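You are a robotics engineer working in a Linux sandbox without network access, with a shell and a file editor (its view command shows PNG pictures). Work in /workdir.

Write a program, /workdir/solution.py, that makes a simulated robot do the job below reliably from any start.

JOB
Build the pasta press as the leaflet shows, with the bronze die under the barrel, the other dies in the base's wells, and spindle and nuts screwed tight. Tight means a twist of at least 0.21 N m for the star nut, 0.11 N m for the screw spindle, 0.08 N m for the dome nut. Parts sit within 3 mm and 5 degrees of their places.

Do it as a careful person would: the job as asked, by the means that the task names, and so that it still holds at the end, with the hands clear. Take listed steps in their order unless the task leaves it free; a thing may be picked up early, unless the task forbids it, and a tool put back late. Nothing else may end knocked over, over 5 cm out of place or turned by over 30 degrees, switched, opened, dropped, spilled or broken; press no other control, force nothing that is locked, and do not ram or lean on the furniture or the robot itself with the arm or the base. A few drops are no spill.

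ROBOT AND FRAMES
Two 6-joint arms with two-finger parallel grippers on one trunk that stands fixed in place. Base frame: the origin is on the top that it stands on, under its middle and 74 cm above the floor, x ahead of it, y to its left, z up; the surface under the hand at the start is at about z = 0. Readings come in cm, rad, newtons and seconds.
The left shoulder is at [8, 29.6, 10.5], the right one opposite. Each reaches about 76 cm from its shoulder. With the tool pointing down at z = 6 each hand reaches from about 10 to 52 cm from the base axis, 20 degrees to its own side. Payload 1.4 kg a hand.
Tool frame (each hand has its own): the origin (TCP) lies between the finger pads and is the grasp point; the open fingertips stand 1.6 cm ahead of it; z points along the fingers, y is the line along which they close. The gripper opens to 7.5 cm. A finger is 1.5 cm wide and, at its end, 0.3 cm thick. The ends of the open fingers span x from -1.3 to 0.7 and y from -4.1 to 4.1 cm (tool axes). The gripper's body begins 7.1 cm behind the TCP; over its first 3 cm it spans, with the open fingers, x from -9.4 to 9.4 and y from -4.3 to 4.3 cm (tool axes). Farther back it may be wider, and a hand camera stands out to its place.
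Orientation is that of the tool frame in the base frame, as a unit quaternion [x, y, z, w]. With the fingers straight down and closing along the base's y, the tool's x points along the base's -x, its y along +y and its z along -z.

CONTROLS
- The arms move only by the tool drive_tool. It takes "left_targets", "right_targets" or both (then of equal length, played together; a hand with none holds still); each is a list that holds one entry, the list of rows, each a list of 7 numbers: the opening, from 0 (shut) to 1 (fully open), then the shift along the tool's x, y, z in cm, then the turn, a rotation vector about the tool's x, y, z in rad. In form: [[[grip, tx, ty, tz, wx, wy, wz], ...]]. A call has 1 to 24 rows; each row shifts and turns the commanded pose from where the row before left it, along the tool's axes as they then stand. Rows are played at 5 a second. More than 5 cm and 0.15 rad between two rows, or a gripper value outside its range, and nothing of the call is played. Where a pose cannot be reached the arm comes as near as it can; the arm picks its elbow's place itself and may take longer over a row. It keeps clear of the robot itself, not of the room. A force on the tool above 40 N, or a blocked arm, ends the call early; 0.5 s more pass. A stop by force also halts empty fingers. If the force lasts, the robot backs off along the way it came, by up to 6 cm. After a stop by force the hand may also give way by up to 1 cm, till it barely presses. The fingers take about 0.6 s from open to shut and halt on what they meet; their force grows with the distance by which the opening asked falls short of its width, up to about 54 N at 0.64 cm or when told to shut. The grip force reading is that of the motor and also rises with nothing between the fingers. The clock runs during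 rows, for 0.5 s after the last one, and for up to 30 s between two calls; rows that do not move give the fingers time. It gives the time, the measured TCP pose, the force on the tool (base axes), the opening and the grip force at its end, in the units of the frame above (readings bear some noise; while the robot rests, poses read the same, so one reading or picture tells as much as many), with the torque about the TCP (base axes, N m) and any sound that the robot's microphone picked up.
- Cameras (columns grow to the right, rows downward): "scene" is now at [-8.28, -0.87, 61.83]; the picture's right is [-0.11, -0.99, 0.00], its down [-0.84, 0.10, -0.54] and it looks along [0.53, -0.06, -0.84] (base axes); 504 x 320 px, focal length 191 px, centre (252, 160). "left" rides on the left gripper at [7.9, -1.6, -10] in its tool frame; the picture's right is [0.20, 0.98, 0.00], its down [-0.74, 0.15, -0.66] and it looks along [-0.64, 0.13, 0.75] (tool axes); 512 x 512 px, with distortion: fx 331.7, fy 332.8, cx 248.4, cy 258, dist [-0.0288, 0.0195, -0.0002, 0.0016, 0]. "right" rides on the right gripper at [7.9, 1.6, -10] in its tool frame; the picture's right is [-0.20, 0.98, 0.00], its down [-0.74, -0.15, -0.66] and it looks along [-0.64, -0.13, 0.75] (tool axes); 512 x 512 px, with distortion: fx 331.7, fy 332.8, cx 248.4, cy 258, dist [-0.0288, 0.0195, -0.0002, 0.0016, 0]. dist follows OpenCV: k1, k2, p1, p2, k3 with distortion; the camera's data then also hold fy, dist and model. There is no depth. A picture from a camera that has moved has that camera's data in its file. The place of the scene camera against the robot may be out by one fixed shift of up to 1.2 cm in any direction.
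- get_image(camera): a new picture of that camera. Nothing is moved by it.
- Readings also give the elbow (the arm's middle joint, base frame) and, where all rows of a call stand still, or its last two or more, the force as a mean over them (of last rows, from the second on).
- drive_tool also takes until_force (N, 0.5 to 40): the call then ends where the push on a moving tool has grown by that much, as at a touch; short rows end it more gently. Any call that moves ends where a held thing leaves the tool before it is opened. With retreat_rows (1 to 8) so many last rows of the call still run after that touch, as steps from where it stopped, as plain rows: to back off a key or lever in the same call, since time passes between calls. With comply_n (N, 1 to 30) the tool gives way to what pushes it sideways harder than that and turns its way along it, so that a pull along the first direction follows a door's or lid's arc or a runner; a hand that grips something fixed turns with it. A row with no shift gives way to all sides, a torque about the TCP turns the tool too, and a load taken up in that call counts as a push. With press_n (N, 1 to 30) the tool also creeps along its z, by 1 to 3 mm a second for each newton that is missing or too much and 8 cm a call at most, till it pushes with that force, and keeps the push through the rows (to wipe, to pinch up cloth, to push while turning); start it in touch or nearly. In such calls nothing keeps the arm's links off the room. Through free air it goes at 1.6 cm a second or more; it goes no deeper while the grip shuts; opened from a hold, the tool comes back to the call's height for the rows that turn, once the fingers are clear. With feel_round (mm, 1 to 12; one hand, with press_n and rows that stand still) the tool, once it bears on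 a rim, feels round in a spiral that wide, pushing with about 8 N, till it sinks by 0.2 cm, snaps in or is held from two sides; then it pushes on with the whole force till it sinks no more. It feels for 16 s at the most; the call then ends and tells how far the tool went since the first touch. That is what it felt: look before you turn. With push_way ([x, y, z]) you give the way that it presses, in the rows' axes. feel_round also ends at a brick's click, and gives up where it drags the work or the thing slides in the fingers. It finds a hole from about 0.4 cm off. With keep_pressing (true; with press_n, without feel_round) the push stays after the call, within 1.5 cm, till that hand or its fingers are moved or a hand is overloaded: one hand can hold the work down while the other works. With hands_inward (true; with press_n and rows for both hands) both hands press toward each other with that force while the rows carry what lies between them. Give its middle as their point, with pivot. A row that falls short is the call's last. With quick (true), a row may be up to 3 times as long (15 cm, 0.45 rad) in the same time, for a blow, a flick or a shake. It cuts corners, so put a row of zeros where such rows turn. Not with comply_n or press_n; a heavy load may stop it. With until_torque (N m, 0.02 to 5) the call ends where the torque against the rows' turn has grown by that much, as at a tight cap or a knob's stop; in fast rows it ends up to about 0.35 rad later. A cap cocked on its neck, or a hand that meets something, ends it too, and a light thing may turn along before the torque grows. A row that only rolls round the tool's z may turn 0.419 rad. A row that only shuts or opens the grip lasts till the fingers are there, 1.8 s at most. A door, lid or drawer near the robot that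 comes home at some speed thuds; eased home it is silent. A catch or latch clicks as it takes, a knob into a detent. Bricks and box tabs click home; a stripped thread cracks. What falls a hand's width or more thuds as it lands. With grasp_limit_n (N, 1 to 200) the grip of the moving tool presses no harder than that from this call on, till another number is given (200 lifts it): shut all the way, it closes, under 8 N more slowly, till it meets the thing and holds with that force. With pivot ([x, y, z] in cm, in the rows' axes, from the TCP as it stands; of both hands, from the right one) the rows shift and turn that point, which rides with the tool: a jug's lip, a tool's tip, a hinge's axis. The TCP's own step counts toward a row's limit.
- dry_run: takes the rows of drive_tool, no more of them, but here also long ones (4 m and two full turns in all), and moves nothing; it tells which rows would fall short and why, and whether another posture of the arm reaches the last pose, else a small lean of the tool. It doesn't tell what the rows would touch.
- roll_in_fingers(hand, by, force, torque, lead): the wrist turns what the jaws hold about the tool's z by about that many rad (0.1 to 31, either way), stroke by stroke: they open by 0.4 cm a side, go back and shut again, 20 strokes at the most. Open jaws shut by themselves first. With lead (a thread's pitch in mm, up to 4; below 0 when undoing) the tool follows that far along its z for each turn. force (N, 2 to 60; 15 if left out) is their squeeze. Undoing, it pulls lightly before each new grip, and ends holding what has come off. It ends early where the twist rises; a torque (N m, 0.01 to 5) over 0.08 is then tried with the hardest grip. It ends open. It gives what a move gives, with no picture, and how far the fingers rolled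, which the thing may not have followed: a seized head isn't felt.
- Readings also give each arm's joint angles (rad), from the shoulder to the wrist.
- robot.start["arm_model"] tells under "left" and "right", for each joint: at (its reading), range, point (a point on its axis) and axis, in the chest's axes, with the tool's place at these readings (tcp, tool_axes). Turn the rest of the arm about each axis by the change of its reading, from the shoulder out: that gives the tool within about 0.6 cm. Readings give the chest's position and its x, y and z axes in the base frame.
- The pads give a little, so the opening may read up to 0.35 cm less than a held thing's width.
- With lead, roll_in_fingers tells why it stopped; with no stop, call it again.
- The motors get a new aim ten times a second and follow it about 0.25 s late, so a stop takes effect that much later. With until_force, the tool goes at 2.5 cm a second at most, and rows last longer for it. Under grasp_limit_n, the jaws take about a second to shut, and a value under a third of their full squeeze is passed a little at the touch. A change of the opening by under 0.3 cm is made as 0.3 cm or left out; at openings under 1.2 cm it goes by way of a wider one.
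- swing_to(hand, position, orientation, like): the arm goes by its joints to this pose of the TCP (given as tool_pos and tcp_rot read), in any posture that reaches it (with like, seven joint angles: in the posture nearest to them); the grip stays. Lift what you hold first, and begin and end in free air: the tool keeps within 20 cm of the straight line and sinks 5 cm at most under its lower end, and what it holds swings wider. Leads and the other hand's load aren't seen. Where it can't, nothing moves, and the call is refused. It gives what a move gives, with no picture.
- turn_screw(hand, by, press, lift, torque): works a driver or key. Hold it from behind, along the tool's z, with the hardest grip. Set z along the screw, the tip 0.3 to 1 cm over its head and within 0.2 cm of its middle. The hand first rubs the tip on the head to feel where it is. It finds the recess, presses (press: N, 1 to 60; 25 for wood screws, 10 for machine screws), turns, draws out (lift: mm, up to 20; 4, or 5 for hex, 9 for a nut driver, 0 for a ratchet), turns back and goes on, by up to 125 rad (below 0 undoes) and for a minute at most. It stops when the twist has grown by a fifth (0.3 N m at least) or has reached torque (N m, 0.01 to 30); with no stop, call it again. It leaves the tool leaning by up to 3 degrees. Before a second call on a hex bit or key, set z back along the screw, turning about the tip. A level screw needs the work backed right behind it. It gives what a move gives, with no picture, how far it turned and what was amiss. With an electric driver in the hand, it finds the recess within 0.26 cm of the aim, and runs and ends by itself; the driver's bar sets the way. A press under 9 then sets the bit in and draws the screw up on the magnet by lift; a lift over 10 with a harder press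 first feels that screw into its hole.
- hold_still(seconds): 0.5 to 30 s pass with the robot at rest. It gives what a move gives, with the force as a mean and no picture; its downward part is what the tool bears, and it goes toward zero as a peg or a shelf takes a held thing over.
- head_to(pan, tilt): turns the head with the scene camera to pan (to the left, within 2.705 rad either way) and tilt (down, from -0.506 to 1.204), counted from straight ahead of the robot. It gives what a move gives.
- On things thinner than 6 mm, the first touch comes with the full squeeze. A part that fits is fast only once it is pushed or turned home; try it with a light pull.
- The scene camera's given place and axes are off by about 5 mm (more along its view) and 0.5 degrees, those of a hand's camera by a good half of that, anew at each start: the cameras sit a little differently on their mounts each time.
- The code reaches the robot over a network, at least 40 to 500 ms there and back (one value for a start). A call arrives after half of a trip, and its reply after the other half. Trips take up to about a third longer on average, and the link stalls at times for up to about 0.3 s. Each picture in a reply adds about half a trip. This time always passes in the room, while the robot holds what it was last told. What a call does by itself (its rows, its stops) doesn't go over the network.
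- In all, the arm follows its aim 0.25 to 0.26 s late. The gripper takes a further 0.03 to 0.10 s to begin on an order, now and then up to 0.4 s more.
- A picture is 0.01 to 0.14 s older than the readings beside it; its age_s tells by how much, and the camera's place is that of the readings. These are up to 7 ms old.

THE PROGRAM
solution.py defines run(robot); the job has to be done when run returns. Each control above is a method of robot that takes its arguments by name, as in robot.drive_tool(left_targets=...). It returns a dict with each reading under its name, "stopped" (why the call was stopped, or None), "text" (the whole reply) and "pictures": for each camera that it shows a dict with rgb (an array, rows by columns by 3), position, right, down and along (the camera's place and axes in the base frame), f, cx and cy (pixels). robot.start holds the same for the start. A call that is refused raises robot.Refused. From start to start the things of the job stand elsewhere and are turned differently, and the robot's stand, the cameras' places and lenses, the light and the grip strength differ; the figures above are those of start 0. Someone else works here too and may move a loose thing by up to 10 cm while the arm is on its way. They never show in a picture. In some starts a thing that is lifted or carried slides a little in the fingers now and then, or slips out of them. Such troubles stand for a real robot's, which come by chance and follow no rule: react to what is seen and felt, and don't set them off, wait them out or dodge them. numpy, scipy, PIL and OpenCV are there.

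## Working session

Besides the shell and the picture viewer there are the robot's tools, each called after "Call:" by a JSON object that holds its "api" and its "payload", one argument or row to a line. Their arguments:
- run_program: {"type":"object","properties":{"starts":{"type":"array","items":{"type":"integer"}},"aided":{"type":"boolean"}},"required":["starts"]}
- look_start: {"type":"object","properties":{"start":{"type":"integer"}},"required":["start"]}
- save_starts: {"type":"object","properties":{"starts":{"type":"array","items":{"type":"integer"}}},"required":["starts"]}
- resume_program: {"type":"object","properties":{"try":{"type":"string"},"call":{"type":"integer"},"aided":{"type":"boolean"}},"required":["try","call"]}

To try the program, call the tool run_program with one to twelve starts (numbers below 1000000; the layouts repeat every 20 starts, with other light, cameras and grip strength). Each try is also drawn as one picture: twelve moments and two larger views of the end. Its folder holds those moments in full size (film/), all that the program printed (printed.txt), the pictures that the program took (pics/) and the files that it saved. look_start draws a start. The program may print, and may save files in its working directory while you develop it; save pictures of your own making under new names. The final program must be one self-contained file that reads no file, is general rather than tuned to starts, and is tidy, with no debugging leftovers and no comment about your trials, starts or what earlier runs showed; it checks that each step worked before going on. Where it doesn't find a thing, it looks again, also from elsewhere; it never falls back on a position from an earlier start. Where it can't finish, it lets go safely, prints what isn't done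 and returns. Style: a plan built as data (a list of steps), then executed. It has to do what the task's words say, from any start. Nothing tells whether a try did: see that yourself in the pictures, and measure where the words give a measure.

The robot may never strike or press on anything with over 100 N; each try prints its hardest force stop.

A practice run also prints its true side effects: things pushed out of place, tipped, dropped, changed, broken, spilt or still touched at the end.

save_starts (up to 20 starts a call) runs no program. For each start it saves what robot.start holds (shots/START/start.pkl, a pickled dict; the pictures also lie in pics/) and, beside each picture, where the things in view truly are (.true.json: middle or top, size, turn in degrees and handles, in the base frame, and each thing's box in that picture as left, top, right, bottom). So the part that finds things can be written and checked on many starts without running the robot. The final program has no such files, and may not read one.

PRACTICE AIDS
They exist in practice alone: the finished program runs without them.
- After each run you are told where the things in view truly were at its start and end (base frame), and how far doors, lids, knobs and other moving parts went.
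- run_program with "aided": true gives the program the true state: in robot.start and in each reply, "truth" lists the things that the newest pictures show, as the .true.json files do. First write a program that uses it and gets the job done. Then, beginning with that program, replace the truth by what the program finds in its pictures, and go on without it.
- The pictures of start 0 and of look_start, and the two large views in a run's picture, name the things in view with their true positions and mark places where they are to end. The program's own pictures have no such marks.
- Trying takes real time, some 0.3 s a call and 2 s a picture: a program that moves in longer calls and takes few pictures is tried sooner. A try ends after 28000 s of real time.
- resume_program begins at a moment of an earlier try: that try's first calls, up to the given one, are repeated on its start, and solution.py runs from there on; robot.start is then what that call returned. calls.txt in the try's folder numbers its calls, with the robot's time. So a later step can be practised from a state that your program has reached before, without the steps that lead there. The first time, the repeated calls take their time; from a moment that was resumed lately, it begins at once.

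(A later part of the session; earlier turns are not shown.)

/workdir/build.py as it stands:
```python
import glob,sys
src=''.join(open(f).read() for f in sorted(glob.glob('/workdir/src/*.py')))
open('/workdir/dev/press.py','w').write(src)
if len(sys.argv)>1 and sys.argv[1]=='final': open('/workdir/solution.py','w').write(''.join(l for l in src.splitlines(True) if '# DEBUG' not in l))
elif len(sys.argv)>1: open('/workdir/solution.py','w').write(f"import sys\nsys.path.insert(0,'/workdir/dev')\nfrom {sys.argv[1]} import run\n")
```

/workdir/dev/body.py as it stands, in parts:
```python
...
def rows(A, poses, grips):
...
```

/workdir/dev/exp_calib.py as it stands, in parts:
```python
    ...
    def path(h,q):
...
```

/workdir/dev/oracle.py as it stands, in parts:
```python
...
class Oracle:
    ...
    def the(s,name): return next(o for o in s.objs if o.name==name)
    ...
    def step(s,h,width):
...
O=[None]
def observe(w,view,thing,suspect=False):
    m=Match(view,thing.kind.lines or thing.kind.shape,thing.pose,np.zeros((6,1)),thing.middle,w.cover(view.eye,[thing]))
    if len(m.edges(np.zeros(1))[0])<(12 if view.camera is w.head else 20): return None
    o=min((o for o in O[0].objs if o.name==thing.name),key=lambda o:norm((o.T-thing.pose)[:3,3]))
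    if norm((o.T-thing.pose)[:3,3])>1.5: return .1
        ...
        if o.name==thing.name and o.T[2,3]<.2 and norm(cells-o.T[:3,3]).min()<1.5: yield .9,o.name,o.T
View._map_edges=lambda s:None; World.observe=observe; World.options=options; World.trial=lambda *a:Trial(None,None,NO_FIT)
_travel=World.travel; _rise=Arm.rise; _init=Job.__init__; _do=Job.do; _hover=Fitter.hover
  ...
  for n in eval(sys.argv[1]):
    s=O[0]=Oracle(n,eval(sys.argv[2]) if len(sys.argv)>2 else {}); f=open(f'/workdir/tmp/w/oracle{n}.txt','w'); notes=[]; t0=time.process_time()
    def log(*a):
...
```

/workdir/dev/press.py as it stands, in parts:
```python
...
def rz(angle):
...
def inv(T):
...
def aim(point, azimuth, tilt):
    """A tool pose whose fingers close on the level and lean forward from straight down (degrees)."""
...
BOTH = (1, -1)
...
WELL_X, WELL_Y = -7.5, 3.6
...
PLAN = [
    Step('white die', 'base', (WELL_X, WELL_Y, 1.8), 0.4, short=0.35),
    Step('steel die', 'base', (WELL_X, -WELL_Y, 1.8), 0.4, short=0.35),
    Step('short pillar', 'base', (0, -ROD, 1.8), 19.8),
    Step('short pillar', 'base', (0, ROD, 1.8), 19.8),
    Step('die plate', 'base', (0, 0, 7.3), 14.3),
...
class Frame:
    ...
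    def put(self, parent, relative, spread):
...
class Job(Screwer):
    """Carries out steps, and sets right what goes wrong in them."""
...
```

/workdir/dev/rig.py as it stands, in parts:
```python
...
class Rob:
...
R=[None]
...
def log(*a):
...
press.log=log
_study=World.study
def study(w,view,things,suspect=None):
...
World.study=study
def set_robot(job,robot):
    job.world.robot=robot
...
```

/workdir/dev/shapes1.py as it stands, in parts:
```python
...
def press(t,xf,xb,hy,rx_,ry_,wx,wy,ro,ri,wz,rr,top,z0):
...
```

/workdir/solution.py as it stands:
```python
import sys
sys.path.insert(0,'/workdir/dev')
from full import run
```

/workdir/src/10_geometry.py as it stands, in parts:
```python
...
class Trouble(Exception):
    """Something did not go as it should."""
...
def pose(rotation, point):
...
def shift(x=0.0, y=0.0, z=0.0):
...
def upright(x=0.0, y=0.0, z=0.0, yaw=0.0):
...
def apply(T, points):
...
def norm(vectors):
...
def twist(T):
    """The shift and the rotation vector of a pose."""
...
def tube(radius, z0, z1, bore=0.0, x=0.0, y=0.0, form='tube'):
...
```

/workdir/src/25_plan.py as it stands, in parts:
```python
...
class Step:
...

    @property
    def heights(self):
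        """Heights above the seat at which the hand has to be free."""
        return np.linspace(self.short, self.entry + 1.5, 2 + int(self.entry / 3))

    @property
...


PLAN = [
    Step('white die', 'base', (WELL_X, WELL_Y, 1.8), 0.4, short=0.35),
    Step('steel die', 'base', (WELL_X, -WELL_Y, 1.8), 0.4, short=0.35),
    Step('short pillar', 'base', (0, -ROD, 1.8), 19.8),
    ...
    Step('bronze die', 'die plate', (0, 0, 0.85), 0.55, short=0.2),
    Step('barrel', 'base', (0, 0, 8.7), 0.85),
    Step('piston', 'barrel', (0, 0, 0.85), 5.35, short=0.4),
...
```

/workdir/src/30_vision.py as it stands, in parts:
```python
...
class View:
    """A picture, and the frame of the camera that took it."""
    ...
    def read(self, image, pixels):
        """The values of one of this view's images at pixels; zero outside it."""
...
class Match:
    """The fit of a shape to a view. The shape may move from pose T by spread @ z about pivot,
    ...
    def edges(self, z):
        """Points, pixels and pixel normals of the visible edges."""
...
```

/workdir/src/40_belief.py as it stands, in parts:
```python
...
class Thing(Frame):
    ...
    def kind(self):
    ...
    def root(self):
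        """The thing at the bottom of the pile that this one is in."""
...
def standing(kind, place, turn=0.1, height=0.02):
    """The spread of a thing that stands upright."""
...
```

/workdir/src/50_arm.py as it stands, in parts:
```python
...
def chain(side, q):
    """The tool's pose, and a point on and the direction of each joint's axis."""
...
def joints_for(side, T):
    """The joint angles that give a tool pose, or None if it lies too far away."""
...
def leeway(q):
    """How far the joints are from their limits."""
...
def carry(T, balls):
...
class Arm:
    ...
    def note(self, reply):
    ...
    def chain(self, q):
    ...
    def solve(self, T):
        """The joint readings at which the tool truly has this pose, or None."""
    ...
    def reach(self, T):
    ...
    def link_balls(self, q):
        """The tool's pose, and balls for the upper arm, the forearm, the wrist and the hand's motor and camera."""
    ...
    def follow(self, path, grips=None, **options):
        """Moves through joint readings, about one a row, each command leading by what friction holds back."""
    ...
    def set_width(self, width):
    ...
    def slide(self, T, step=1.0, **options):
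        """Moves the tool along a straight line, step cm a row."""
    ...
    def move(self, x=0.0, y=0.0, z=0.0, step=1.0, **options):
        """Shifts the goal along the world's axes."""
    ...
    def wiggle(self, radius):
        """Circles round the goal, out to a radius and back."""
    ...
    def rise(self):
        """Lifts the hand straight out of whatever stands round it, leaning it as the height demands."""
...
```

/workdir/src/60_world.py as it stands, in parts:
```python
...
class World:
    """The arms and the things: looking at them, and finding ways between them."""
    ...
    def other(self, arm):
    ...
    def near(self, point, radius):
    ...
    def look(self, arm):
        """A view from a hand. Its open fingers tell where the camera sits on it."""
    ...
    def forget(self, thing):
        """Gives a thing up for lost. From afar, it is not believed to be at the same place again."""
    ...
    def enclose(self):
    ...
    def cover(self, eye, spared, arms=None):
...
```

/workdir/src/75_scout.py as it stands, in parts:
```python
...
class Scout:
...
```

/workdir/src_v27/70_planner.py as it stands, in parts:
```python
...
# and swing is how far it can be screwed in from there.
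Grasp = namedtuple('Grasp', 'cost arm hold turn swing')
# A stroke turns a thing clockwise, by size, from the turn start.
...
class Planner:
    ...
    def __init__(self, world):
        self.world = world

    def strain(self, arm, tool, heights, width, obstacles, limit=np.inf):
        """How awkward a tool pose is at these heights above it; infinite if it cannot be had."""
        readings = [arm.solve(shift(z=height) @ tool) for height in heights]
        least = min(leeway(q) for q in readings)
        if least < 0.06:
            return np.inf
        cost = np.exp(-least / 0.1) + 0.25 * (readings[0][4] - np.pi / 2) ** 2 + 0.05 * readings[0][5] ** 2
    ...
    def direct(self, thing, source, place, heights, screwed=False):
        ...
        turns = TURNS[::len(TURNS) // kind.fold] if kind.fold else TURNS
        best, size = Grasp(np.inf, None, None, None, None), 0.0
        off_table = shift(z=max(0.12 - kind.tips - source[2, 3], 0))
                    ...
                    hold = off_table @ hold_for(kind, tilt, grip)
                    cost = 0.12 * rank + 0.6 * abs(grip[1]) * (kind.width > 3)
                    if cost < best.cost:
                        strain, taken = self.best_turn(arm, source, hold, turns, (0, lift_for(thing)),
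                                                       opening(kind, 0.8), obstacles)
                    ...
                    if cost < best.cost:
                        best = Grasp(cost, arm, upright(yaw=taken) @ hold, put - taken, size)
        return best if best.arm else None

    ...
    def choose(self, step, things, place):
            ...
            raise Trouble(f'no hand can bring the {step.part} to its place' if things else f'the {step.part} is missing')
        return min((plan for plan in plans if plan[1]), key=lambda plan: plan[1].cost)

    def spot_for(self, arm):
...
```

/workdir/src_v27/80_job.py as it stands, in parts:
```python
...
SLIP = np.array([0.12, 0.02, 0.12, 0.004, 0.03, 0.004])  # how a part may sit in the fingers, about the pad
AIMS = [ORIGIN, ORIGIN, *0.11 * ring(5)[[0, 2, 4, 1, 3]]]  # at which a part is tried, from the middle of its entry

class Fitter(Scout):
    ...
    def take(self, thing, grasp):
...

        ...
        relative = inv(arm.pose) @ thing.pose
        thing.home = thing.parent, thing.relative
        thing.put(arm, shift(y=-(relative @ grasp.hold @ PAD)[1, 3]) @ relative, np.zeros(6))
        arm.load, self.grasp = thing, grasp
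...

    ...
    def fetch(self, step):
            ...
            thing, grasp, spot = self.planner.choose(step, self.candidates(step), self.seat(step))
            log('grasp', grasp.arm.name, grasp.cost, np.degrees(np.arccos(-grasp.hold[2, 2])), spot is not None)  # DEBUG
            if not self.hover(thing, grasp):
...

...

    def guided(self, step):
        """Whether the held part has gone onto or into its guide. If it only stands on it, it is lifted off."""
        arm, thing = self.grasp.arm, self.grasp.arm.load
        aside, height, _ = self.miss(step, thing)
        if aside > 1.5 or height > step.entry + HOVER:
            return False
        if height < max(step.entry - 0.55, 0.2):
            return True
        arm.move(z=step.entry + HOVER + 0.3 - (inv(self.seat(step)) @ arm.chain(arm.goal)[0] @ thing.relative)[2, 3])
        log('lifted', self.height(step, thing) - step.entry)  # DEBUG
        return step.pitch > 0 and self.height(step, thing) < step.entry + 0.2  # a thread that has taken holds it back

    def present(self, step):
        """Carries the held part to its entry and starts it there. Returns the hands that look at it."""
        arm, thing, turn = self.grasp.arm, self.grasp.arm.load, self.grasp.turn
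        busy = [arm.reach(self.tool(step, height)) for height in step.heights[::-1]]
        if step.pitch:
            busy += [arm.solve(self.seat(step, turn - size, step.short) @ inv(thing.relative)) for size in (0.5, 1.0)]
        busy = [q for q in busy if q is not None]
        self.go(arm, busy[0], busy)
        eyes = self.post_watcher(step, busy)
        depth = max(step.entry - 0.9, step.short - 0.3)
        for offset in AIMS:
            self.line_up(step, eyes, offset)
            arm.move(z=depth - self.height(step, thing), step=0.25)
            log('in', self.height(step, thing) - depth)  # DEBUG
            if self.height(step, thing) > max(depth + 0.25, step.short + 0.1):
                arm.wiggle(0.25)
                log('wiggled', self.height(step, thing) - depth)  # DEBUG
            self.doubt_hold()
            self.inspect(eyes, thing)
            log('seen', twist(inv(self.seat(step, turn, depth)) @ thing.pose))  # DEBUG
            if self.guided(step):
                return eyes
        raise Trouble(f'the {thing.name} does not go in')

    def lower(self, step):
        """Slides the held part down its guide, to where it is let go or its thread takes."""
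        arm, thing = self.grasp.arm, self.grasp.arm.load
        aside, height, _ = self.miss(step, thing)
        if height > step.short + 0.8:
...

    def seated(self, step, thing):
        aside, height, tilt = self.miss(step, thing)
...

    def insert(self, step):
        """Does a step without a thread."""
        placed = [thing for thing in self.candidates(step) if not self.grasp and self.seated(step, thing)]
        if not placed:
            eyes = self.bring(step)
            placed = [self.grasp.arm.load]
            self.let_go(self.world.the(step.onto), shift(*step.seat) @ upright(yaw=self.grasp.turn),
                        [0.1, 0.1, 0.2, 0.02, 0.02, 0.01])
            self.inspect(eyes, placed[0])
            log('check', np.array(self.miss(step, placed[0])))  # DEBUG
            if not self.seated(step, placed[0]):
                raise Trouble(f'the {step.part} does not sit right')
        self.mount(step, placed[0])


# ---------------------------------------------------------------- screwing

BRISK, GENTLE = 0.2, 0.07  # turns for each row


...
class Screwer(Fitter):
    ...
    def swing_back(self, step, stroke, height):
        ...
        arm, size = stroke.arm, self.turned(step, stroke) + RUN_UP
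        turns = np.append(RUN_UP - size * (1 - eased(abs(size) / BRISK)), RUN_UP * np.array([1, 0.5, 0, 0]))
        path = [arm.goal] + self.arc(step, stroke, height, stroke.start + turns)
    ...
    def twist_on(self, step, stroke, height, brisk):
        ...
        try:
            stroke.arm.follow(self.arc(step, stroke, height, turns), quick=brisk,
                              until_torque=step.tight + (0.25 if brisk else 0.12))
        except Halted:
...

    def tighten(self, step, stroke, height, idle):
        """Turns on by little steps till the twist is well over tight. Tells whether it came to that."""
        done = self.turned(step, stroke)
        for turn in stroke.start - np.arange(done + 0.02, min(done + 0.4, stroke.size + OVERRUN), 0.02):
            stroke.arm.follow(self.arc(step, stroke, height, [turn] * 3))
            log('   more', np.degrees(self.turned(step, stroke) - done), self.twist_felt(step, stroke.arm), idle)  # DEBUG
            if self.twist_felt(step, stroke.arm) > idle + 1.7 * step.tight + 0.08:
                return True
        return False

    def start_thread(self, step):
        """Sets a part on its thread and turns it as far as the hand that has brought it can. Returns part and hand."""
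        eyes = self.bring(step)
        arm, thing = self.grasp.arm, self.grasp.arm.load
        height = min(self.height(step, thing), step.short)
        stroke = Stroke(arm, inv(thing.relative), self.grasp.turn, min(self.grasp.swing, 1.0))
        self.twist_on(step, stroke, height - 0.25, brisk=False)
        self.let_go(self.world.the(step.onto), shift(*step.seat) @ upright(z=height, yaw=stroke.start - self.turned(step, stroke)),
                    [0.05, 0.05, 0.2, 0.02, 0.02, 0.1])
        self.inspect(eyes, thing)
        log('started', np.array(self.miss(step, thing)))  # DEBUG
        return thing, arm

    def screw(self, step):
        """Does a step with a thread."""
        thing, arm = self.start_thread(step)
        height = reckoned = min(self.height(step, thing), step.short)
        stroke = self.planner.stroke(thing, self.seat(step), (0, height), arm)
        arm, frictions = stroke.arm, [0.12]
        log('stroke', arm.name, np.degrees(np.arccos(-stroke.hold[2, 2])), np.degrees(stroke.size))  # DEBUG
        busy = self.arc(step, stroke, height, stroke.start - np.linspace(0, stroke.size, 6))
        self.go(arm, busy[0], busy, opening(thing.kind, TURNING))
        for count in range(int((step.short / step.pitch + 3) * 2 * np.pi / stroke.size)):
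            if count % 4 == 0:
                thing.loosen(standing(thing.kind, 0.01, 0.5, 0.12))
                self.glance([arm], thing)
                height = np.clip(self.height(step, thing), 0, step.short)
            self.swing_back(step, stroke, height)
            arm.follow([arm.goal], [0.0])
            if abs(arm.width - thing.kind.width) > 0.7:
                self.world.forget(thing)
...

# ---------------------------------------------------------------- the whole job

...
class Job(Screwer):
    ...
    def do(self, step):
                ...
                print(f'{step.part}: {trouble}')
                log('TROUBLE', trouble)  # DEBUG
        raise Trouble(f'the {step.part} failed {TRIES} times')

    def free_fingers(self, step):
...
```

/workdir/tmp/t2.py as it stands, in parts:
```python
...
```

```bash
cd /workdir && python3 - <<'E'
import sys; sys.path.insert(0,'/workdir/tmp'); from ed import *
cut('25_plan.py',"    @property\n    def shallow","\n\nPLAN",'''    @property
    def end(self):
        """The height to which the part is lowered. It is pressed on, unless it is to drop the last bit."""
        return self.short - 0.25 if self.pitch or not self.short else self.short
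''')
sub('25_plan.py',"0.4, short=0.35),\n    Step('steel die', 'base', (WELL_X, -WELL_Y, 1.8), 0.4, short=0.35)","0.4, short=0.25),\n    Step('steel die', 'base', (WELL_X, -WELL_Y, 1.8), 0.4, short=0.25)",
"(0, 0, 8.7), 0.85),","(0, 0, 8.7), 0.85, short=0.2),")
cut('80_job.py',"    def guided(self, step):","    def seated(",'''    def guided(self, step):
        """Whether the held part has gone onto or into its guide."""
        arm, thing = self.grasp.arm, self.grasp.arm.load
        aside, height, _ = self.miss(step, thing)
        if aside > 1.5 or height > step.entry + 0.3:
            return False
        if height < step.entry - 0.55:
            return True
        if not step.pitch:
            return aside < 0.15 and height < step.short + 0.28
        arm.slide(self.tool(step, step.entry + 0.8), step=0.5)
        log('lifted', self.height(step, thing) - step.entry)  # DEBUG
        return self.height(step, thing) < step.entry + 0.25  # a thread that has taken holds it back

    def present(self, step):
        """Carries the held part to its entry and starts it there. Returns the hands that look at it."""
        arm, thing, turn = self.grasp.arm, self.grasp.arm.load, self.grasp.turn
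        busy = [arm.reach(self.tool(step, height)) for height in step.heights[::-1]]
        if step.pitch:
            busy += [arm.solve(self.seat(step, turn - size, step.short) @ inv(thing.relative)) for size in (0.5, 1.0)]
        busy = [q for q in busy if q is not None]
        self.go(arm, busy[0], busy)
        eyes = self.post_watcher(step, busy)
        depth = max(step.entry - 0.9, step.end)
        for offset in AIMS:
            self.line_up(step, eyes, offset)
            arm.move(z=depth - self.height(step, thing), step=0.25)
            log('in', self.height(step, thing) - depth)  # DEBUG
            if self.height(step, thing) > max(depth + 0.25, step.short + 0.1):
                arm.wiggle(0.25)
                log('wiggled', self.height(step, thing) - depth)  # DEBUG
            self.doubt_hold()
            self.inspect(eyes, thing)
            log('seen', twist(inv(self.seat(step, turn, depth)) @ thing.pose))  # DEBUG
            if self.guided(step):
                return eyes
        raise Trouble(f'the {thing.name} does not go in')

    def lower(self, step):
        """Slides the held part down its guide, to where it is let go or its thread takes."""
        arm, thing = self.grasp.arm, self.grasp.arm.load
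        if self.height(step, thing) > step.end + 1.1:
            arm.slide(self.tool(step, step.end + 0.7), step=0.6, until_force=15)
        if self.height(step, thing) > step.end + 0.2:
            arm.slide(self.tool(step, step.end), step=0.3)
        if self.height(step, thing) > step.short + 0.4:
            arm.wiggle(0.2)
        log('down', twist(inv(self.seat(step, self.grasp.turn, step.short)) @ thing.pose))  # DEBUG
        if self.height(step, thing) > step.short + 0.7:
            raise Trouble(f'the {thing.name} sticks on its way down')

''')
cut('80_job.py',"    def insert(self, step):","# ---------------------------------------------------------------- screwing",'''    def insert(self, step):
        """Does a step without a thread."""
        placed = [thing for thing in self.candidates(step) if not self.grasp and self.seated(step, thing)]
        if not placed:
            eyes = self.bring(step)
            arm, placed = self.grasp.arm, [self.grasp.arm.load]
            in_place = self.world.the(step.onto), shift(*step.seat) @ upright(yaw=self.grasp.turn), SETTLED
            self.let_go(*in_place)
            self.world.back_off(arm)
            self.inspect(eyes, placed[0])
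            log('check', np.array(self.miss(step, placed[0])))  # DEBUG
            if not self.seated(step, placed[0]):
                placed[0].put(*in_place)
                self.world.forget(placed[0])  # so that it is looked at afresh, from elsewhere
                raise Trouble(f'the {step.part} does not seem to sit right')
        self.mount(step, placed[0])


''')
sub('80_job.py',"AIMS = [","SETTLED = np.array([0.07, 0.07, 0.05, 0.005, 0.005, 0.01])  # how a part lies on its seat\nAIMS = [",
"BRISK, GENTLE = 0.2, 0.07  # turns for each row","SWIFT, BRISK, GENTLE = 0.29, 0.24, 0.1  # turns for each row",
"eased(abs(size) / BRISK)), RUN_UP * np.array([1, 0.5, 0, 0]))","eased(abs(size) / SWIFT)), RUN_UP * np.array([1, 0.5, 0]))",
"""quick=brisk,
                              until_torque=step.tight + (0.25 if brisk else 0.12))""","""quick=bool(brisk),
                              until_torque=0.36 if brisk else 0.24)""")
cut('80_job.py',"    def tighten(self, step, stroke, height, idle):","# ---------------------------------------------------------------- the whole job",'''    def tighten(self, step, stroke, height, idle):
        """Turns on by little steps till the twist is well over tight, or stays over it while the fingers slip.

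        Tells whether it came to that.
        """
        done, spare = self.turned(step, stroke), [0.0] * 4
        for turn in stroke.start - np.arange(done + 0.02, min(done + 0.3, stroke.size + OVERRUN), 0.02):
            stroke.arm.follow(self.arc(step, stroke, height, [turn] * 2))
            spare.append(self.twist_felt(step, stroke.arm) - idle - step.tight)
            log('   more', np.degrees(self.turned(step, stroke) - done), self.twist_felt(step, stroke.arm), idle)  # DEBUG
            if spare[-1] > 0.14 and spare[-2] > 0 or min(spare[-4:]) > 0.07:
                return True
        return False

    def reckon(self, step, thing, stroke):
        """Notes how far a stroke has brought a part down its thread."""
        turned = self.turned(step, stroke)
        thing.thread -= step.pitch * turned / (2 * np.pi)
        thing.put(self.world.the(step.onto), shift(*step.seat) @ upright(z=max(thing.thread, 0), yaw=stroke.start - turned),
                  standing(thing.kind, 0.03, 0.3, 0.08))

    def start_thread(self, step):
        """Sets a part on its thread and turns it as far as the hand that has brought it can. Returns part and hand."""
        eyes = self.bring(step)
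        arm, thing = self.grasp.arm, self.grasp.arm.load
        stroke = Stroke(arm, inv(thing.relative), self.grasp.turn, min(self.grasp.swing, 1.0))
        self.twist_on(step, stroke, step.end, brisk=False)
        self.let_go(None, thing.pose, np.zeros(6))
        thing.thread = step.short
        self.reckon(step, thing, stroke)
        self.inspect(eyes, thing)
        log('started', np.array(self.miss(step, thing)))  # DEBUG
        return thing, arm

    def run_down(self, step, thing, stroke):
        """Screws a part on, stroke by stroke. Tells whether it got tight."""
        world, arm, frictions = self.world, stroke.arm, [0.12]
        lead = step.pitch * stroke.size / (2 * np.pi)
        for count in range(int((max(thing.thread, 0) + 3 * step.pitch) / lead)):
            height = max(thing.thread, 0)
            if count % 6 == 0:
                world.study([world.look(arm)], [other for other in world.near(thing.middle, 9) if other is not thing])
            self.swing_back(step, stroke, height)
            arm.follow([arm.goal], [0.0])
            if abs(arm.width - thing.kind.width) > 0.7:
                world.forget(thing)
                raise Trouble(f'the fingers missed the {thing.name}')
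            stopped = self.twist_on(step, stroke, height, brisk=height > lead + 0.3 * step.pitch)
            log('   turned', count, stopped, np.degrees(self.turned(step, stroke)), thing.thread, self.twist_felt(step, arm))  # DEBUG
            frictions += [] if stopped else [self.twist_felt(step, arm)]
            tight = stopped and self.tighten(step, stroke, height, np.clip(np.median(frictions), 0.08, 0.25))
            self.reckon(step, thing, stroke)
            if tight:
                return True
        return False

    def screw(self, step):
        """Does a step with a thread."""
        begun = [thing for thing in self.candidates(step) if thing.thread is not None and thing.root.name == 'base']
        thing, arm = (begun[0], None) if begun else self.start_thread(step)
        stroke = self.planner.stroke(thing, self.seat(step), (0, step.short), arm)
        log('stroke', stroke.arm.name, np.degrees(np.arccos(-stroke.hold[2, 2])), np.degrees(stroke.size))  # DEBUG
        busy = self.arc(step, stroke, max(thing.thread, 0), stroke.start - np.linspace(0, stroke.size, 6))
        self.go(stroke.arm, busy[0], busy, opening(thing.kind, TURNING))
        tight = self.run_down(step, thing, stroke)
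        stroke.arm.set_width(opening(thing.kind, TURNING))
        self.world.back_off(stroke.arm)
        self.glance([stroke.arm], thing)
        log('check', np.array(self.miss(step, thing)), thing.thread)  # DEBUG
        if not tight:
            thing.thread = None
            raise Trouble(f'the {thing.name} does not get tight')
        if self.height(step, thing) > 0.35:
            raise Trouble(f'the {thing.name} binds before it is down')
        self.mount(step, thing)


''')
sub('80_job.py',"""        thing.home = thing.parent, thing.relative
""","""        thing.home, thing.thread = (thing.parent, thing.relative), None
""",
"""                log('TROUBLE', trouble)  # DEBUG
""","""                log('TROUBLE', trouble)  # DEBUG
                self.planner.blame()
""")
sub('70_planner.py',"""        self.world = world

""","""        self.world = world
        self.chosen, self.failed = [], []  # each grasp as its thing, arm and tilt

    def blame(self):
        \"\"\"Makes the grasp that was chosen last, and its arm, less welcome for that thing.\"\"\"
        self.failed += self.chosen

""",
"Grasp = namedtuple('Grasp', 'cost arm hold turn swing')","Grasp = namedtuple('Grasp', 'cost arm tilt hold turn swing')",
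"Grasp(np.inf, None, None, None, None), 0.0","Grasp(np.inf, *[None] * 5), 0.0",
"""                    cost = 0.12 * rank + 0.6 * abs(grip[1]) * (kind.width > 3)
""","""                    cost = 0.12 * rank + 0.6 * abs(grip[1]) * (kind.width > 3)
                    cost += sum(0.3 + 0.3 * (failed[2] == tilt) for failed in self.failed if failed[:2] == (thing, arm))
""",
"Grasp(cost, arm, upright(yaw=taken)","Grasp(cost, arm, tilt, upright(yaw=taken)",
"""        return min((plan for plan in plans if plan[1]), key=lambda plan: plan[1].cost)
""","""        thing, grasp, spot = min((plan for plan in plans if plan[1]), key=lambda plan: plan[1].cost)
        self.chosen = [(thing, grasp.arm, grasp.tilt)]
        return thing, grasp, spot
""")
sub('80_job.py',"np.degrees(np.arccos(-grasp.hold[2, 2])), spot is not None)","grasp.tilt, spot is not None)")
# dev rig
p='/workdir/dev/rig.py'; s=open(p).read()
a=s.index("_study=World.study"); b=s.index("def set_robot")
s=s[:a]+'''_study=World.study; _view=View.__init__
def view_init(v,picture,camera): _view(v,picture,camera); v.n=R[0].n if R[0] else 0
View.__init__=view_init
def study(w,views,things,suspect=None):
    before={t:t.middle-views[0].eye for t in things}
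    sh=_study(w,views,things,suspect)
    cams=[next((a.name for a in w.arms if a.camera is view.camera),'scene') for view in views]
    log('   look',*cams,'; '.join(f'{t.name} {s:.2f} d{10*norm(t.middle-views[0].camera.pose[:3,3]-before[t]):.1f}' for t,s in sh.items() if s is not None))
    rob=w.robot; w.robot=None; pairs=[a.pairs for a in w.arms]
    for a in w.arms: a.robot=None; a.pairs=[]
    with open('looks.pkl','ab') as f:
        cov=w.belief.covariance; poses=[view.camera.pose for view in views]; w.belief.covariance=None
        for cam,view,T in zip(cams,views,poses): pickle.dump((view.n,cam,T,w,[sh.get(t) for t in w.things]),f)
    w.belief.covariance=cov; w.robot=rob
    for a,p in zip(w.arms,pairs): a.robot=rob; a.pairs=p
    return sh
World.study=study
'''+s[b:]
open(p,'w').write(s)
p='/workdir/dev/oracle.py'; s=open(p).read()
s=s.replace("""def observe(w,view,thing,suspect=False):
    m=Match(view,thing.kind.lines or thing.kind.shape,thing.pose,np.zeros((6,1)),thing.middle,w.cover(view.eye,[thing]))
    if len(m.edges(np.zeros(1))[0])<(12 if view.camera is w.head else 20): return None
""","""def observe(w,views,thing,suspect=False):
    if all(len(Match(view,thing.kind.lines or thing.kind.shape,thing.pose,np.zeros((6,1)),thing.middle,w.cover(view.eye,[thing])).edges(np.zeros(1))[0])<(12 if view.camera is w.head else 20) for view in views): return None
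""").replace("World.observe=observe;","World.observe=World.examine=observe;")
open(p,'w').write(s)
E
python3 build.py full; cd tmp; for r in 140 142 146 153; do python3 t2.py 027_start$r 1 900 | awk '$4=="0.0"{print $(NF-6)}' | sort -n | tail -20 | head -1; done; cd ..; (python3 dev/oracle.py "[2,13]" > tmp/o1.txt 2>&1 &  python3 dev/oracle.py "[0,6]" > tmp/o2.txt 2>&1; wait); cat tmp/o1.txt tmp/o2.txt
```

```text
53.9
60.4
55.2
59.4
2 sim 1719 (gripped 203) calls 818 pics 203 cpu 52 ['3: no watcher', '5:  5.1', 'l108', 'l114', 'l114', 'l108'] {} [np.float64(0.35), np.float64(0.37), np.float64(0.33), np.float64(0.52)]
13 sim 1019 (gripped 43) calls 501 pics 159 cpu 85 ['s', '3: staged 0.7', '3: no watcher', '5:  5.0', 'l108', '14: no hand can bring the star nut to its place', '14: no hand can bring the star nut to its place', '14: no hand can bring the star nut to its place', '14: no hand can bring the star nut to its place', '14: no hand can bring the star nut to its place', '14: no hand can bring the star nut to its place', 'Stopped, as the star nut failed 6 times. Not done: star nut, spindle, '] {} [np.float64(0.37)]
0 sim 132 (gripped 0) calls 57 pics 21 cpu 46 ['1: no hand can bring the steel die to its place', '1: no hand can bring the steel die to its place', '1: no hand can bring the steel die to its place', '1: no hand can bring the steel die to its place', '1: no hand can bring the steel die to its place', '1: no hand can bring the steel die to its place', 'Stopped, as the steel die failed 6 times. Not done: steel die, short p'] {} []
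6 sim 1817 (gripped 200) calls 868 pics 224 cpu 87 ['s', 's', 's', 's', 's', 's', 's', 's', 's', '5:  5.0', 'r120', '14: staged 1.2', 'l114', 'l120', '17: staged 0.3', 'l108'] {} [np.float64(0.38), np.float64(0.35), np.float64(0.32), np.float64(0.34)]
```

```bash
cd /workdir && awk '/STEP 10/,0' runs/027_start142/log.txt | grep -v "option\|sight\|look" | cut -c1-420 | head -30; python3 - <<'E'
import pickle,numpy as np
np.set_printoptions(precision=1,suppress=True)
for n in range(20):
    L=pickle.load(open(f'/workdir/dev/layouts/full{n}.pkl','rb'))
    print(n,[(k,T[:2,3].round(0).tolist()) for k,T in L if min(np.hypot(T[0,3]-6,T[1,3]-s*30) for s in (1,-1))<16 and k!='leaflet'])
E
```

```text
 688 1522.1 STEP 10 crosshead
 688 1522.1 grasp right 0.43 47.00 False
 690 1530.9    travel left [-2.1 -0.1 -2.0 mm -0.1 0.1 0.4 deg]
 692 1539.0 NOTE right hand out of reach, approached as far as the arm can row 7 (row 7: the arm would meet the other arm; short by 0.6 cm and 0.0 rad)
 692 1539.0 TROUBLE the right arm fell short
 692 1539.0 SAVED 10 real 2725 cpu 202
 696 1552.3    travel right [0.6 0.9 -0.6 mm -0.0 0.0 -0.3 deg]
 697 1552.3 grasp right 0.43 47.00 False
 699 1562.6    travel right [1.4 -1.6 0.8 mm 0.1 0.3 -0.0 deg]
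 701 1564.2 NOTE right hand out of reach, approached as far as the arm can row 1 (row 1: the arm would meet the robot's body; short by 0.6 cm and 0.0 rad)
 701 1564.2 TROUBLE the right arm fell short
 701 1564.2 SAVED 10 real 2744 cpu 204
 705 1577.1    travel right [0.3 -2.1 -2.4 mm 0.4 -0.1 -0.8 deg]
 706 1577.1 grasp right 0.43 47.00 False
 708 1589.7    travel right [-0.2 -0.2 -0.3 mm 0.1 0.2 0.2 deg]
 710 1591.4 NOTE right hand out of reach, approached as far as the arm can row 1 (row 1: the arm would meet the robot's body; short by 0.5 cm and 0.0 rad)
 710 1591.4 TROUBLE the right arm fell short
 710 1591.4 SAVED 10 real 2768 cpu 206
 714 1604.6    travel right [-2.0 -2.1 -1.3 mm 0.7 -0.1 -0.0 deg]
 715 1604.6 grasp right 0.43 47.00 False
 717 1615.7    travel right [0.8 -0.2 -0.3 mm 0.1 0.3 0.2 deg]
 719 1617.4 NOTE right hand out of reach, approached as far as the arm can row 1 (row 1: the arm would meet the robot's body; short by 0.5 cm and 0.0 rad)
 719 1617.4 TROUBLE the right arm fell short
 719 1617.4 SAVED 10 real 2793 cpu 208
0 [('steel die', [15.0, 25.0])]
1 [('crosshead', [13.0, 17.0]), ('star nut', [19.0, 32.0])]
2 [('crosshead', [15.0, 24.0]), ('star nut', [11.0, 42.0]), ('dome nut', [14.0, -25.0])]
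3 [('piston', [15.0, -27.0]), ('dome nut', [16.0, -20.0])]
4 [('crosshead', [15.0, 17.0]), ('piston', [17.0, -24.0]), ('star nut', [15.0, 43.0])]
5 [('piston', [15.0, -26.0])]
6 [('star nut', [11.0, 42.0])]
7 [('dome nut', [21.0, -27.0])]
8 [('crosshead', [15.0, 24.0]), ('star nut', [7.0, 46.0])]
9 [('crosshead', [19.0, 36.0]), ('piston', [16.0, -18.0]), ('star nut', [7.0, 45.0]), ('dome nut', [17.0, -31.0])]
10 [('crosshead', [16.0, 20.0]), ('piston', [16.0, -23.0])]
11 [('steel die', [15.0, 24.0])]
12 [('star nut', [22.0, 33.0]), ('dome nut', [21.0, -33.0])]
13 [('piston', [17.0, -24.0]), ('star nut', [14.0, 37.0]), ('dome nut', [20.0, -32.0])]
14 [('crosshead', [17.0, 24.0])]
15 [('star nut', [18.0, 35.0])]
16 [('crosshead', [17.0, 19.0])]
17 [('star nut', [18.0, 29.0]), ('dome nut', [14.0, -27.0])]
18 [('piston', [15.0, -24.0]), ('star nut', [7.0, 46.0])]
19 [('crosshead', [17.0, 21.0])]
```

```bash
cd /workdir/tmp && cat > foot.py <<'E'
from looks import *
class Rb: pass
for run in ('027_start142','027_start153','027_start140','027_start146','020_start101','019_start101'):
    C=calls(run); rb=Rb(); rb.start=C[0][2]
    if 'left' not in rb.start.get('pictures',{}): rb.start=calls('027_start142')[0][2]
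    w=World(rb); out=[]
    for nm,kw,r,n in C[1:]:
        if 'left_tool_pos' not in r: continue
        for a in w.arms:
            if a.name+'_targets' not in kw: continue
            a.note(r); T=chain(a.side,a.q)[0]
            a.mount.relative=a.foot; a.offsets.values=-SAG
            fine=np.vstack([(FINGER_POINTS+[0,a.width/2,0])*[1,s,1] for s in BOTH]+[RAIL_POINTS]); fine=carry(T,np.insert(fine,3,0,1))
            balls=np.vstack([a.link_balls(a.q)[1][8:],fine])
            for s in BOTH:
                g=np.hypot(balls[:,0]-6,balls[:,1]-30*s)-balls[:,3]; g[balls[:,2]-balls[:,3]>14]=99; k=np.argmin(g)
                if g[k]<8.5: out.append((n,a.name,'foot',s,round(g[k],1),'ball',k,balls[k].round(1),'tool',apply(inv(T),balls[k,:3]).round(1),[key[:30] for key in r if 'reach' in key]))
    print(run)
    for o in sorted(out,key=lambda o:o[4])[:9]: print('  ',*o)
E
python3 foot.py
```

```text
027_start142
   701 right foot 1 6.5 ball 68 [10.8 25.6  7.5  0. ] tool [-0.7  3.   1.6] ['right hand out of reach, appro']
   719 right foot 1 6.5 ball 68 [10.9 25.6  7.6  0. ] tool [-0.7  3.   1.5] ['right hand out of reach, appro']
   710 right foot 1 6.6 ball 68 [10.9 25.6  7.6  0. ] tool [-0.7  3.   1.6] ['right hand out of reach, appro']
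   708 right foot 1 6.8 ball 68 [11.1 25.4  7.9  0. ] tool [-0.7  3.   1.5] []
   692 right foot 1 6.9 ball 68 [10.7 24.9  8.6  0. ] tool [-0.7  3.   1.6] ['right hand out of reach, appro']
   699 right foot 1 6.9 ball 68 [11.1 25.3  7.7  0. ] tool [-0.7  3.   1.6] []
   717 right foot 1 6.9 ball 68 [11.1 25.3  7.8  0. ] tool [-0.7  3.   1.6] []
   693 right foot 1 7.3 ball 68 [10.9 24.6 10.4  0. ] tool [-0.7  3.   1.5] []
   702 right foot 1 8.0 ball 68 [10.8 23.5  8.4  0. ] tool [-0.7  3.   1.5] []
027_start153
   678 left foot 1 6.8 ball 253 [ 9.7 35.7 13.3  0. ] tool [ 0.9  4.9 -5.8] []
   680 left foot 1 6.9 ball 253 [ 9.7 35.8 12.2  0. ] tool [ 0.9  4.9 -5.8] []
   681 left foot 1 6.9 ball 253 [ 9.7 35.8  9.1  0. ] tool [ 0.9  4.9 -5.8] []
   684 left foot 1 6.9 ball 301 [ 9.8 35.8  9.7  0. ] tool [ 0.9  4.9 -7.1] []
   685 left foot 1 6.9 ball 301 [ 9.8 35.8  9.7  0. ] tool [ 0.9  4.9 -7.1] []
   683 left foot 1 7.0 ball 301 [ 9.8 35.8  9.8  0. ] tool [ 0.9  4.9 -7.1] []
   686 left foot 1 7.3 ball 759 [10.4 35.8  8.5  0. ] tool [ 0.9  4.3 -5.9] []
   687 left foot 1 7.4 ball 759 [10.6 35.8 13.4  0. ] tool [ 0.9  4.3 -5.9] []
   355 left foot -1 7.9 ball 596 [ 12.8 -26.   14.    0. ] tool [-5.4 -4.3 -5.9] []
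027_start140
   320 right foot 1 6.4 ball 767 [ 9.9 24.9 13.   0. ] tool [-9.2  4.3 -5.9] []
   321 right foot 1 6.4 ball 767 [ 9.8 24.9 12.9  0. ] tool [-9.2  4.3 -5.9] []
   318 right foot 1 7.5 ball 220 [10.7 24.2 13.   0. ] tool [-7.6  4.4 -5.3] []
   315 right foot 1 8.3 ball 68 [12.  24.2  6.4  0. ] tool [-0.7  3.5  1.5] []
027_start146
020_start101
019_start101
```

```bash
cd /workdir && cat > dev/plans.py <<'E'
"""planner only, true layouts: plans.py "[layouts]" "[steps]" keepout"""
from oracle import *
if len(sys.argv)>3: press.KEEP_OUT=tuple(tube(float(sys.argv[3]),0,float(sys.argv[4]),x=6,y=s*30) for s in BOTH)
press.log=lambda *a:None
for n in eval(sys.argv[1]):
    s=O[0]=Oracle(n); job=Job(s); w=job.world; left=list(s.objs); out=[]
    for t in w.inventory:
        if t.parent is None:
            o=next(o for o in left if o.name==t.name); left.remove(o); t.put(None,o.T,np.zeros(6)); t.lost=False
    w.enclose()
    for k,st in enumerate(PLAN):
        c=job.candidates(st); t=c[0]; near=any(norm(t.pose[:2,3]-[6,30*e])<17 for t in c for e in BOTH)
        if k in eval(sys.argv[2]) or near:
            try:
                t,g,spot=job.planner.choose(st,c,job.seat(st)); out.append(f'{k}:{g.arm.name[0]}{g.tilt} {g.cost:.1f}{"S" if spot is not None else ""}')
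            except Trouble: out.append(f'{k}:NONE')
        t.put(w.the(st.onto),shift(*st.seat),np.zeros(6)); t.mounted=True
    print(n,*out,flush=True)
E
cd dev; (python3 plans.py "range(0,10)" "[]" 6.0 15 > ../tmp/o1.txt 2>&1 & python3 plans.py "range(10,20)" "[]" 6.0 15 > ../tmp/o2.txt 2>&1; wait); cat ../tmp/o1.txt ../tmp/o2.txt
```

```text
0 1:r40 2.5
1 10:r42 0.2 13:l35 1.2 14:l30 2.1
2 10:r42 2.6 13:l35 1.0 14:l35 1.5 17:l45 1.3
3 7:NONE 17:l45 1.1
4 7:l30 1.0 10:r42 0.2 13:l35 1.1 14:l35 1.2
5 7:NONE 13:l35 1.0 14:l35 1.2
6 13:l40 1.1 14:l20 1.1S
7 17:l45 1.2
8 7:l30 0.8 10:r42 2.6 13:l40 1.0 14:l35 1.2
9 7:l30 0.8 10:r42 4.1 13:l35 1.2 14:l35 1.5 17:NONE
10 7:l30 0.9 10:r47 0.2 13:l40 1.1 14:l35 1.2
11 1:r40 2.0
12 7:l35 1.1 13:l35 1.1 14:l35 1.3 17:l45 1.3
13 7:l30 0.9 13:l35 1.1 14:l0 1.5S 17:l45 1.2
14 10:r47 0.8
15 7:l30 0.9 10:r42 0.1 13:l35 1.2 14:l10 0.8S
16 10:r42 0.1 17:l45 1.1
17 13:l35 1.3 14:l10 0.9S 17:NONE
18 7:l40 1.6 13:l35 1.0 14:l35 1.2
19 7:l30 0.9 10:r42 0.2
```

```bash
cd /workdir/dev; (python3 plans.py "[3,5,9,17,2,8]" "[]" 0.1 1 > ../tmp/o1.txt 2>&1 & python3 plans.py "[3,5,9,17,2,8]" "[]" 5.5 14 > ../tmp/o2.txt 2>&1; wait); cat ../tmp/o1.txt ../tmp/o2.txt
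```

```text
3 7:l40 1.6 17:l45 1.1
5 7:l40 1.5 13:l35 1.0 14:l35 1.2
9 7:l30 0.8 10:r42 3.5 13:l35 1.2 14:l35 1.4 17:l45 1.5
17 13:l35 1.3 14:l10 0.8S 17:l45 2.0
2 10:r47 0.5 13:l35 1.0 14:l35 1.4 17:l45 1.2
8 7:l30 0.8 10:r47 0.7 13:l40 1.0 14:l35 1.2
3 7:l40 2.5 17:l45 1.1
5 7:l40 1.9 13:l35 1.0 14:l35 1.2
9 7:l30 0.8 10:r42 3.7 13:l35 1.2 14:l35 1.4 17:l45 2.5
17 13:l35 1.3 14:l10 0.8S 17:NONE
2 10:r47 0.9 13:l35 1.0 14:l35 1.4 17:l45 1.3
8 7:l30 0.8 10:r47 1.5 13:l40 1.0 14:l35 1.2
```

View /workdir/shots/9/pics/000_scene.png

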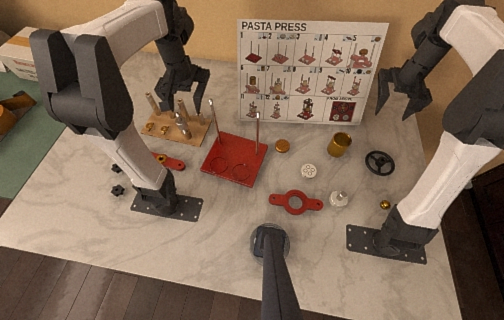

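```bash
cd /workdir && cat > dev/probe.py <<'E'
from rig import *
def run(robot):
    rob=R[0]=Rob(robot); job=Job(rob); rob.job=job; w=job.world; out=[]
    for a in w.arms: a.rise()
    job.park_both(); rng=np.random.default_rng(1); k=0
    while k<170:
        a=w.arms[k%2]; own=k%5==4; foot=(a if own else w.other(a)).foot[:3,3]*[1,1,0]
        ang=np.radians(rng.uniform(-100,100) if own else rng.uniform(-10,75))*(a.side if own else -a.side); u=rz(ang)[:,0]
        z=rng.choice([1,1,2,4,4,7,9,12]); p=foot+[0,0,z]; tilt=rng.choice([0,10,20] if own else [10,20,30,40,45,50])
        d=p+10*u-a.foot[:3,3]; az=np.degrees(np.arctan2(d[1],d[0]))+rng.uniform(-90,90)*(1 if own else .5)
        Ts=[aim(p+r*u,az,tilt) for r in (17,7,4)]; qs=[joints_for(a.side,T) for T in Ts]
        if min(leeway(q) for q in qs[:2])<.05: continue
        width=rng.choice([3.5,4.1,5.5,6.4]); at=a.command; rows=[]
        for T in [chain(a.side,q)[0] for q in np.linspace(a.goal,qs[0],9)[1:]]+[aim(p+r*u,az,tilt) for r in np.arange(16,3,-1)]:
            rows.append([width/7.5]+twist(inv(at)@T).tolist()); at=T
        try: r=robot.dry_run(**{a.name+'_targets':[rows]})
        except robot.Refused as e: r={'text':str(e)}
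        if k<3: print(r['text'][:700])
        out.append((a.name,own,p,u,az,tilt,width,r['text'],w.other(a).q)); k+=1
    pickle.dump(out,open('probe.pkl','wb'))
E
python3 build.py probe; echo '{}' > dev/cfg.json
```

```text
(no output)
```

Call:
{"api": "run_program", "payload": {
  "starts": [140],
  "aided": true
}}

```text
start 140: the program ran to its end; ended at 29 s after 174 calls; force stops 0; side effects: none; picture: runs/028_start140/film.png
truly, at the start (base frame, cm): press base middle [33.1, -17.1, 10.8], turned -59.0 degrees; short pillar middle [38.2, 12.0, 3.6], turned -48.0 degrees; long pillar middle [34.5, 16.1, 5.6], turned -48.0 degrees; brass washer middle [29.9, 11.9, 1.8], turned -48.0 degrees; short pillar middle [45.5, 3.8, 3.6], turned -48.0 degrees; long pillar middle [41.8, 7.9, 5.6], turned -48.0 degrees; brass washer middle [33.6, 7.8, 1.8], turned -48.0 degrees; die plate middle [46.2, -34.2, 0.7], turned -50.0 degrees; crosshead bar middle [15.5, -5.6, 1.1], turned -63.0 degrees; bronze die middle [50.2, -22.6, 0.7], turned -54.0 degrees; white die middle [55.1, -27.1, 0.7], turned -45.0 degrees; steel die middle [15.0, 25.2, 0.7], turned -28.0 degrees; brass barrel middle [60.3, -33.7, 3.1], turned -41.0 degrees; nylon piston middle [43.0, -43.8, 2.5], turned -56.0 degrees; hand wheel middle [67.8, -43.2, 1.2], turned -41.0 degrees; star nut middle [21.6, 7.8, 1.0], turned -68.0 degrees
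truly, at the end (base frame, cm): press base middle [33.1, -17.1, 10.8], turned -59.0 degrees; short pillar middle [38.2, 12.0, 3.6], turned -48.0 degrees; long pillar middle [34.5, 16.1, 5.6], turned -48.0 degrees; brass washer middle [29.9, 11.9, 1.8], turned -48.0 degrees; short pillar middle [45.5, 3.8, 3.6], turned -48.0 degrees; long pillar middle [41.8, 7.9, 5.6], turned -48.0 degrees; brass washer middle [33.6, 7.8, 1.8], turned -48.0 degrees; die plate middle [46.2, -34.2, 0.7], turned -50.0 degrees; crosshead bar middle [15.5, -5.6, 1.1], turned -63.0 degrees; bronze die middle [50.2, -22.6, 0.7], turned -54.0 degrees; white die middle [55.1, -27.1, 0.7], turned -45.0 degrees; steel die middle [15.0, 25.2, 0.7], turned -28.0 degrees; brass barrel middle [60.3, -33.7, 3.1], turned -41.0 degrees; nylon piston middle [43.0, -43.8, 2.5], turned -56.0 degrees; hand wheel middle [67.8, -43.2, 1.2], turned -41.0 degrees; star nut middle [21.6, 7.8, 1.0], turned -68.0 degrees
left hand would fall short: row 17, 18, 19, 20, 21 (row 17: the arm would meet the other arm; short by 0.6 cm and 0.0 rad; no clear posture reaches the last pose from here)
right hand would fall short: row 15, 16, 17, 18, 19, 20, 21 (row 15: the arm would meet the other arm; short by 0.4 cm and 0.0 rad; no clear posture reaches the last pose from here)
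left hand would fall short: row 17, 18, 19, 20, 21 (row 17: the arm would meet the robot's body; short by 0.9 cm and 0.0 rad; no clear posture reaches the last pose from here)
```

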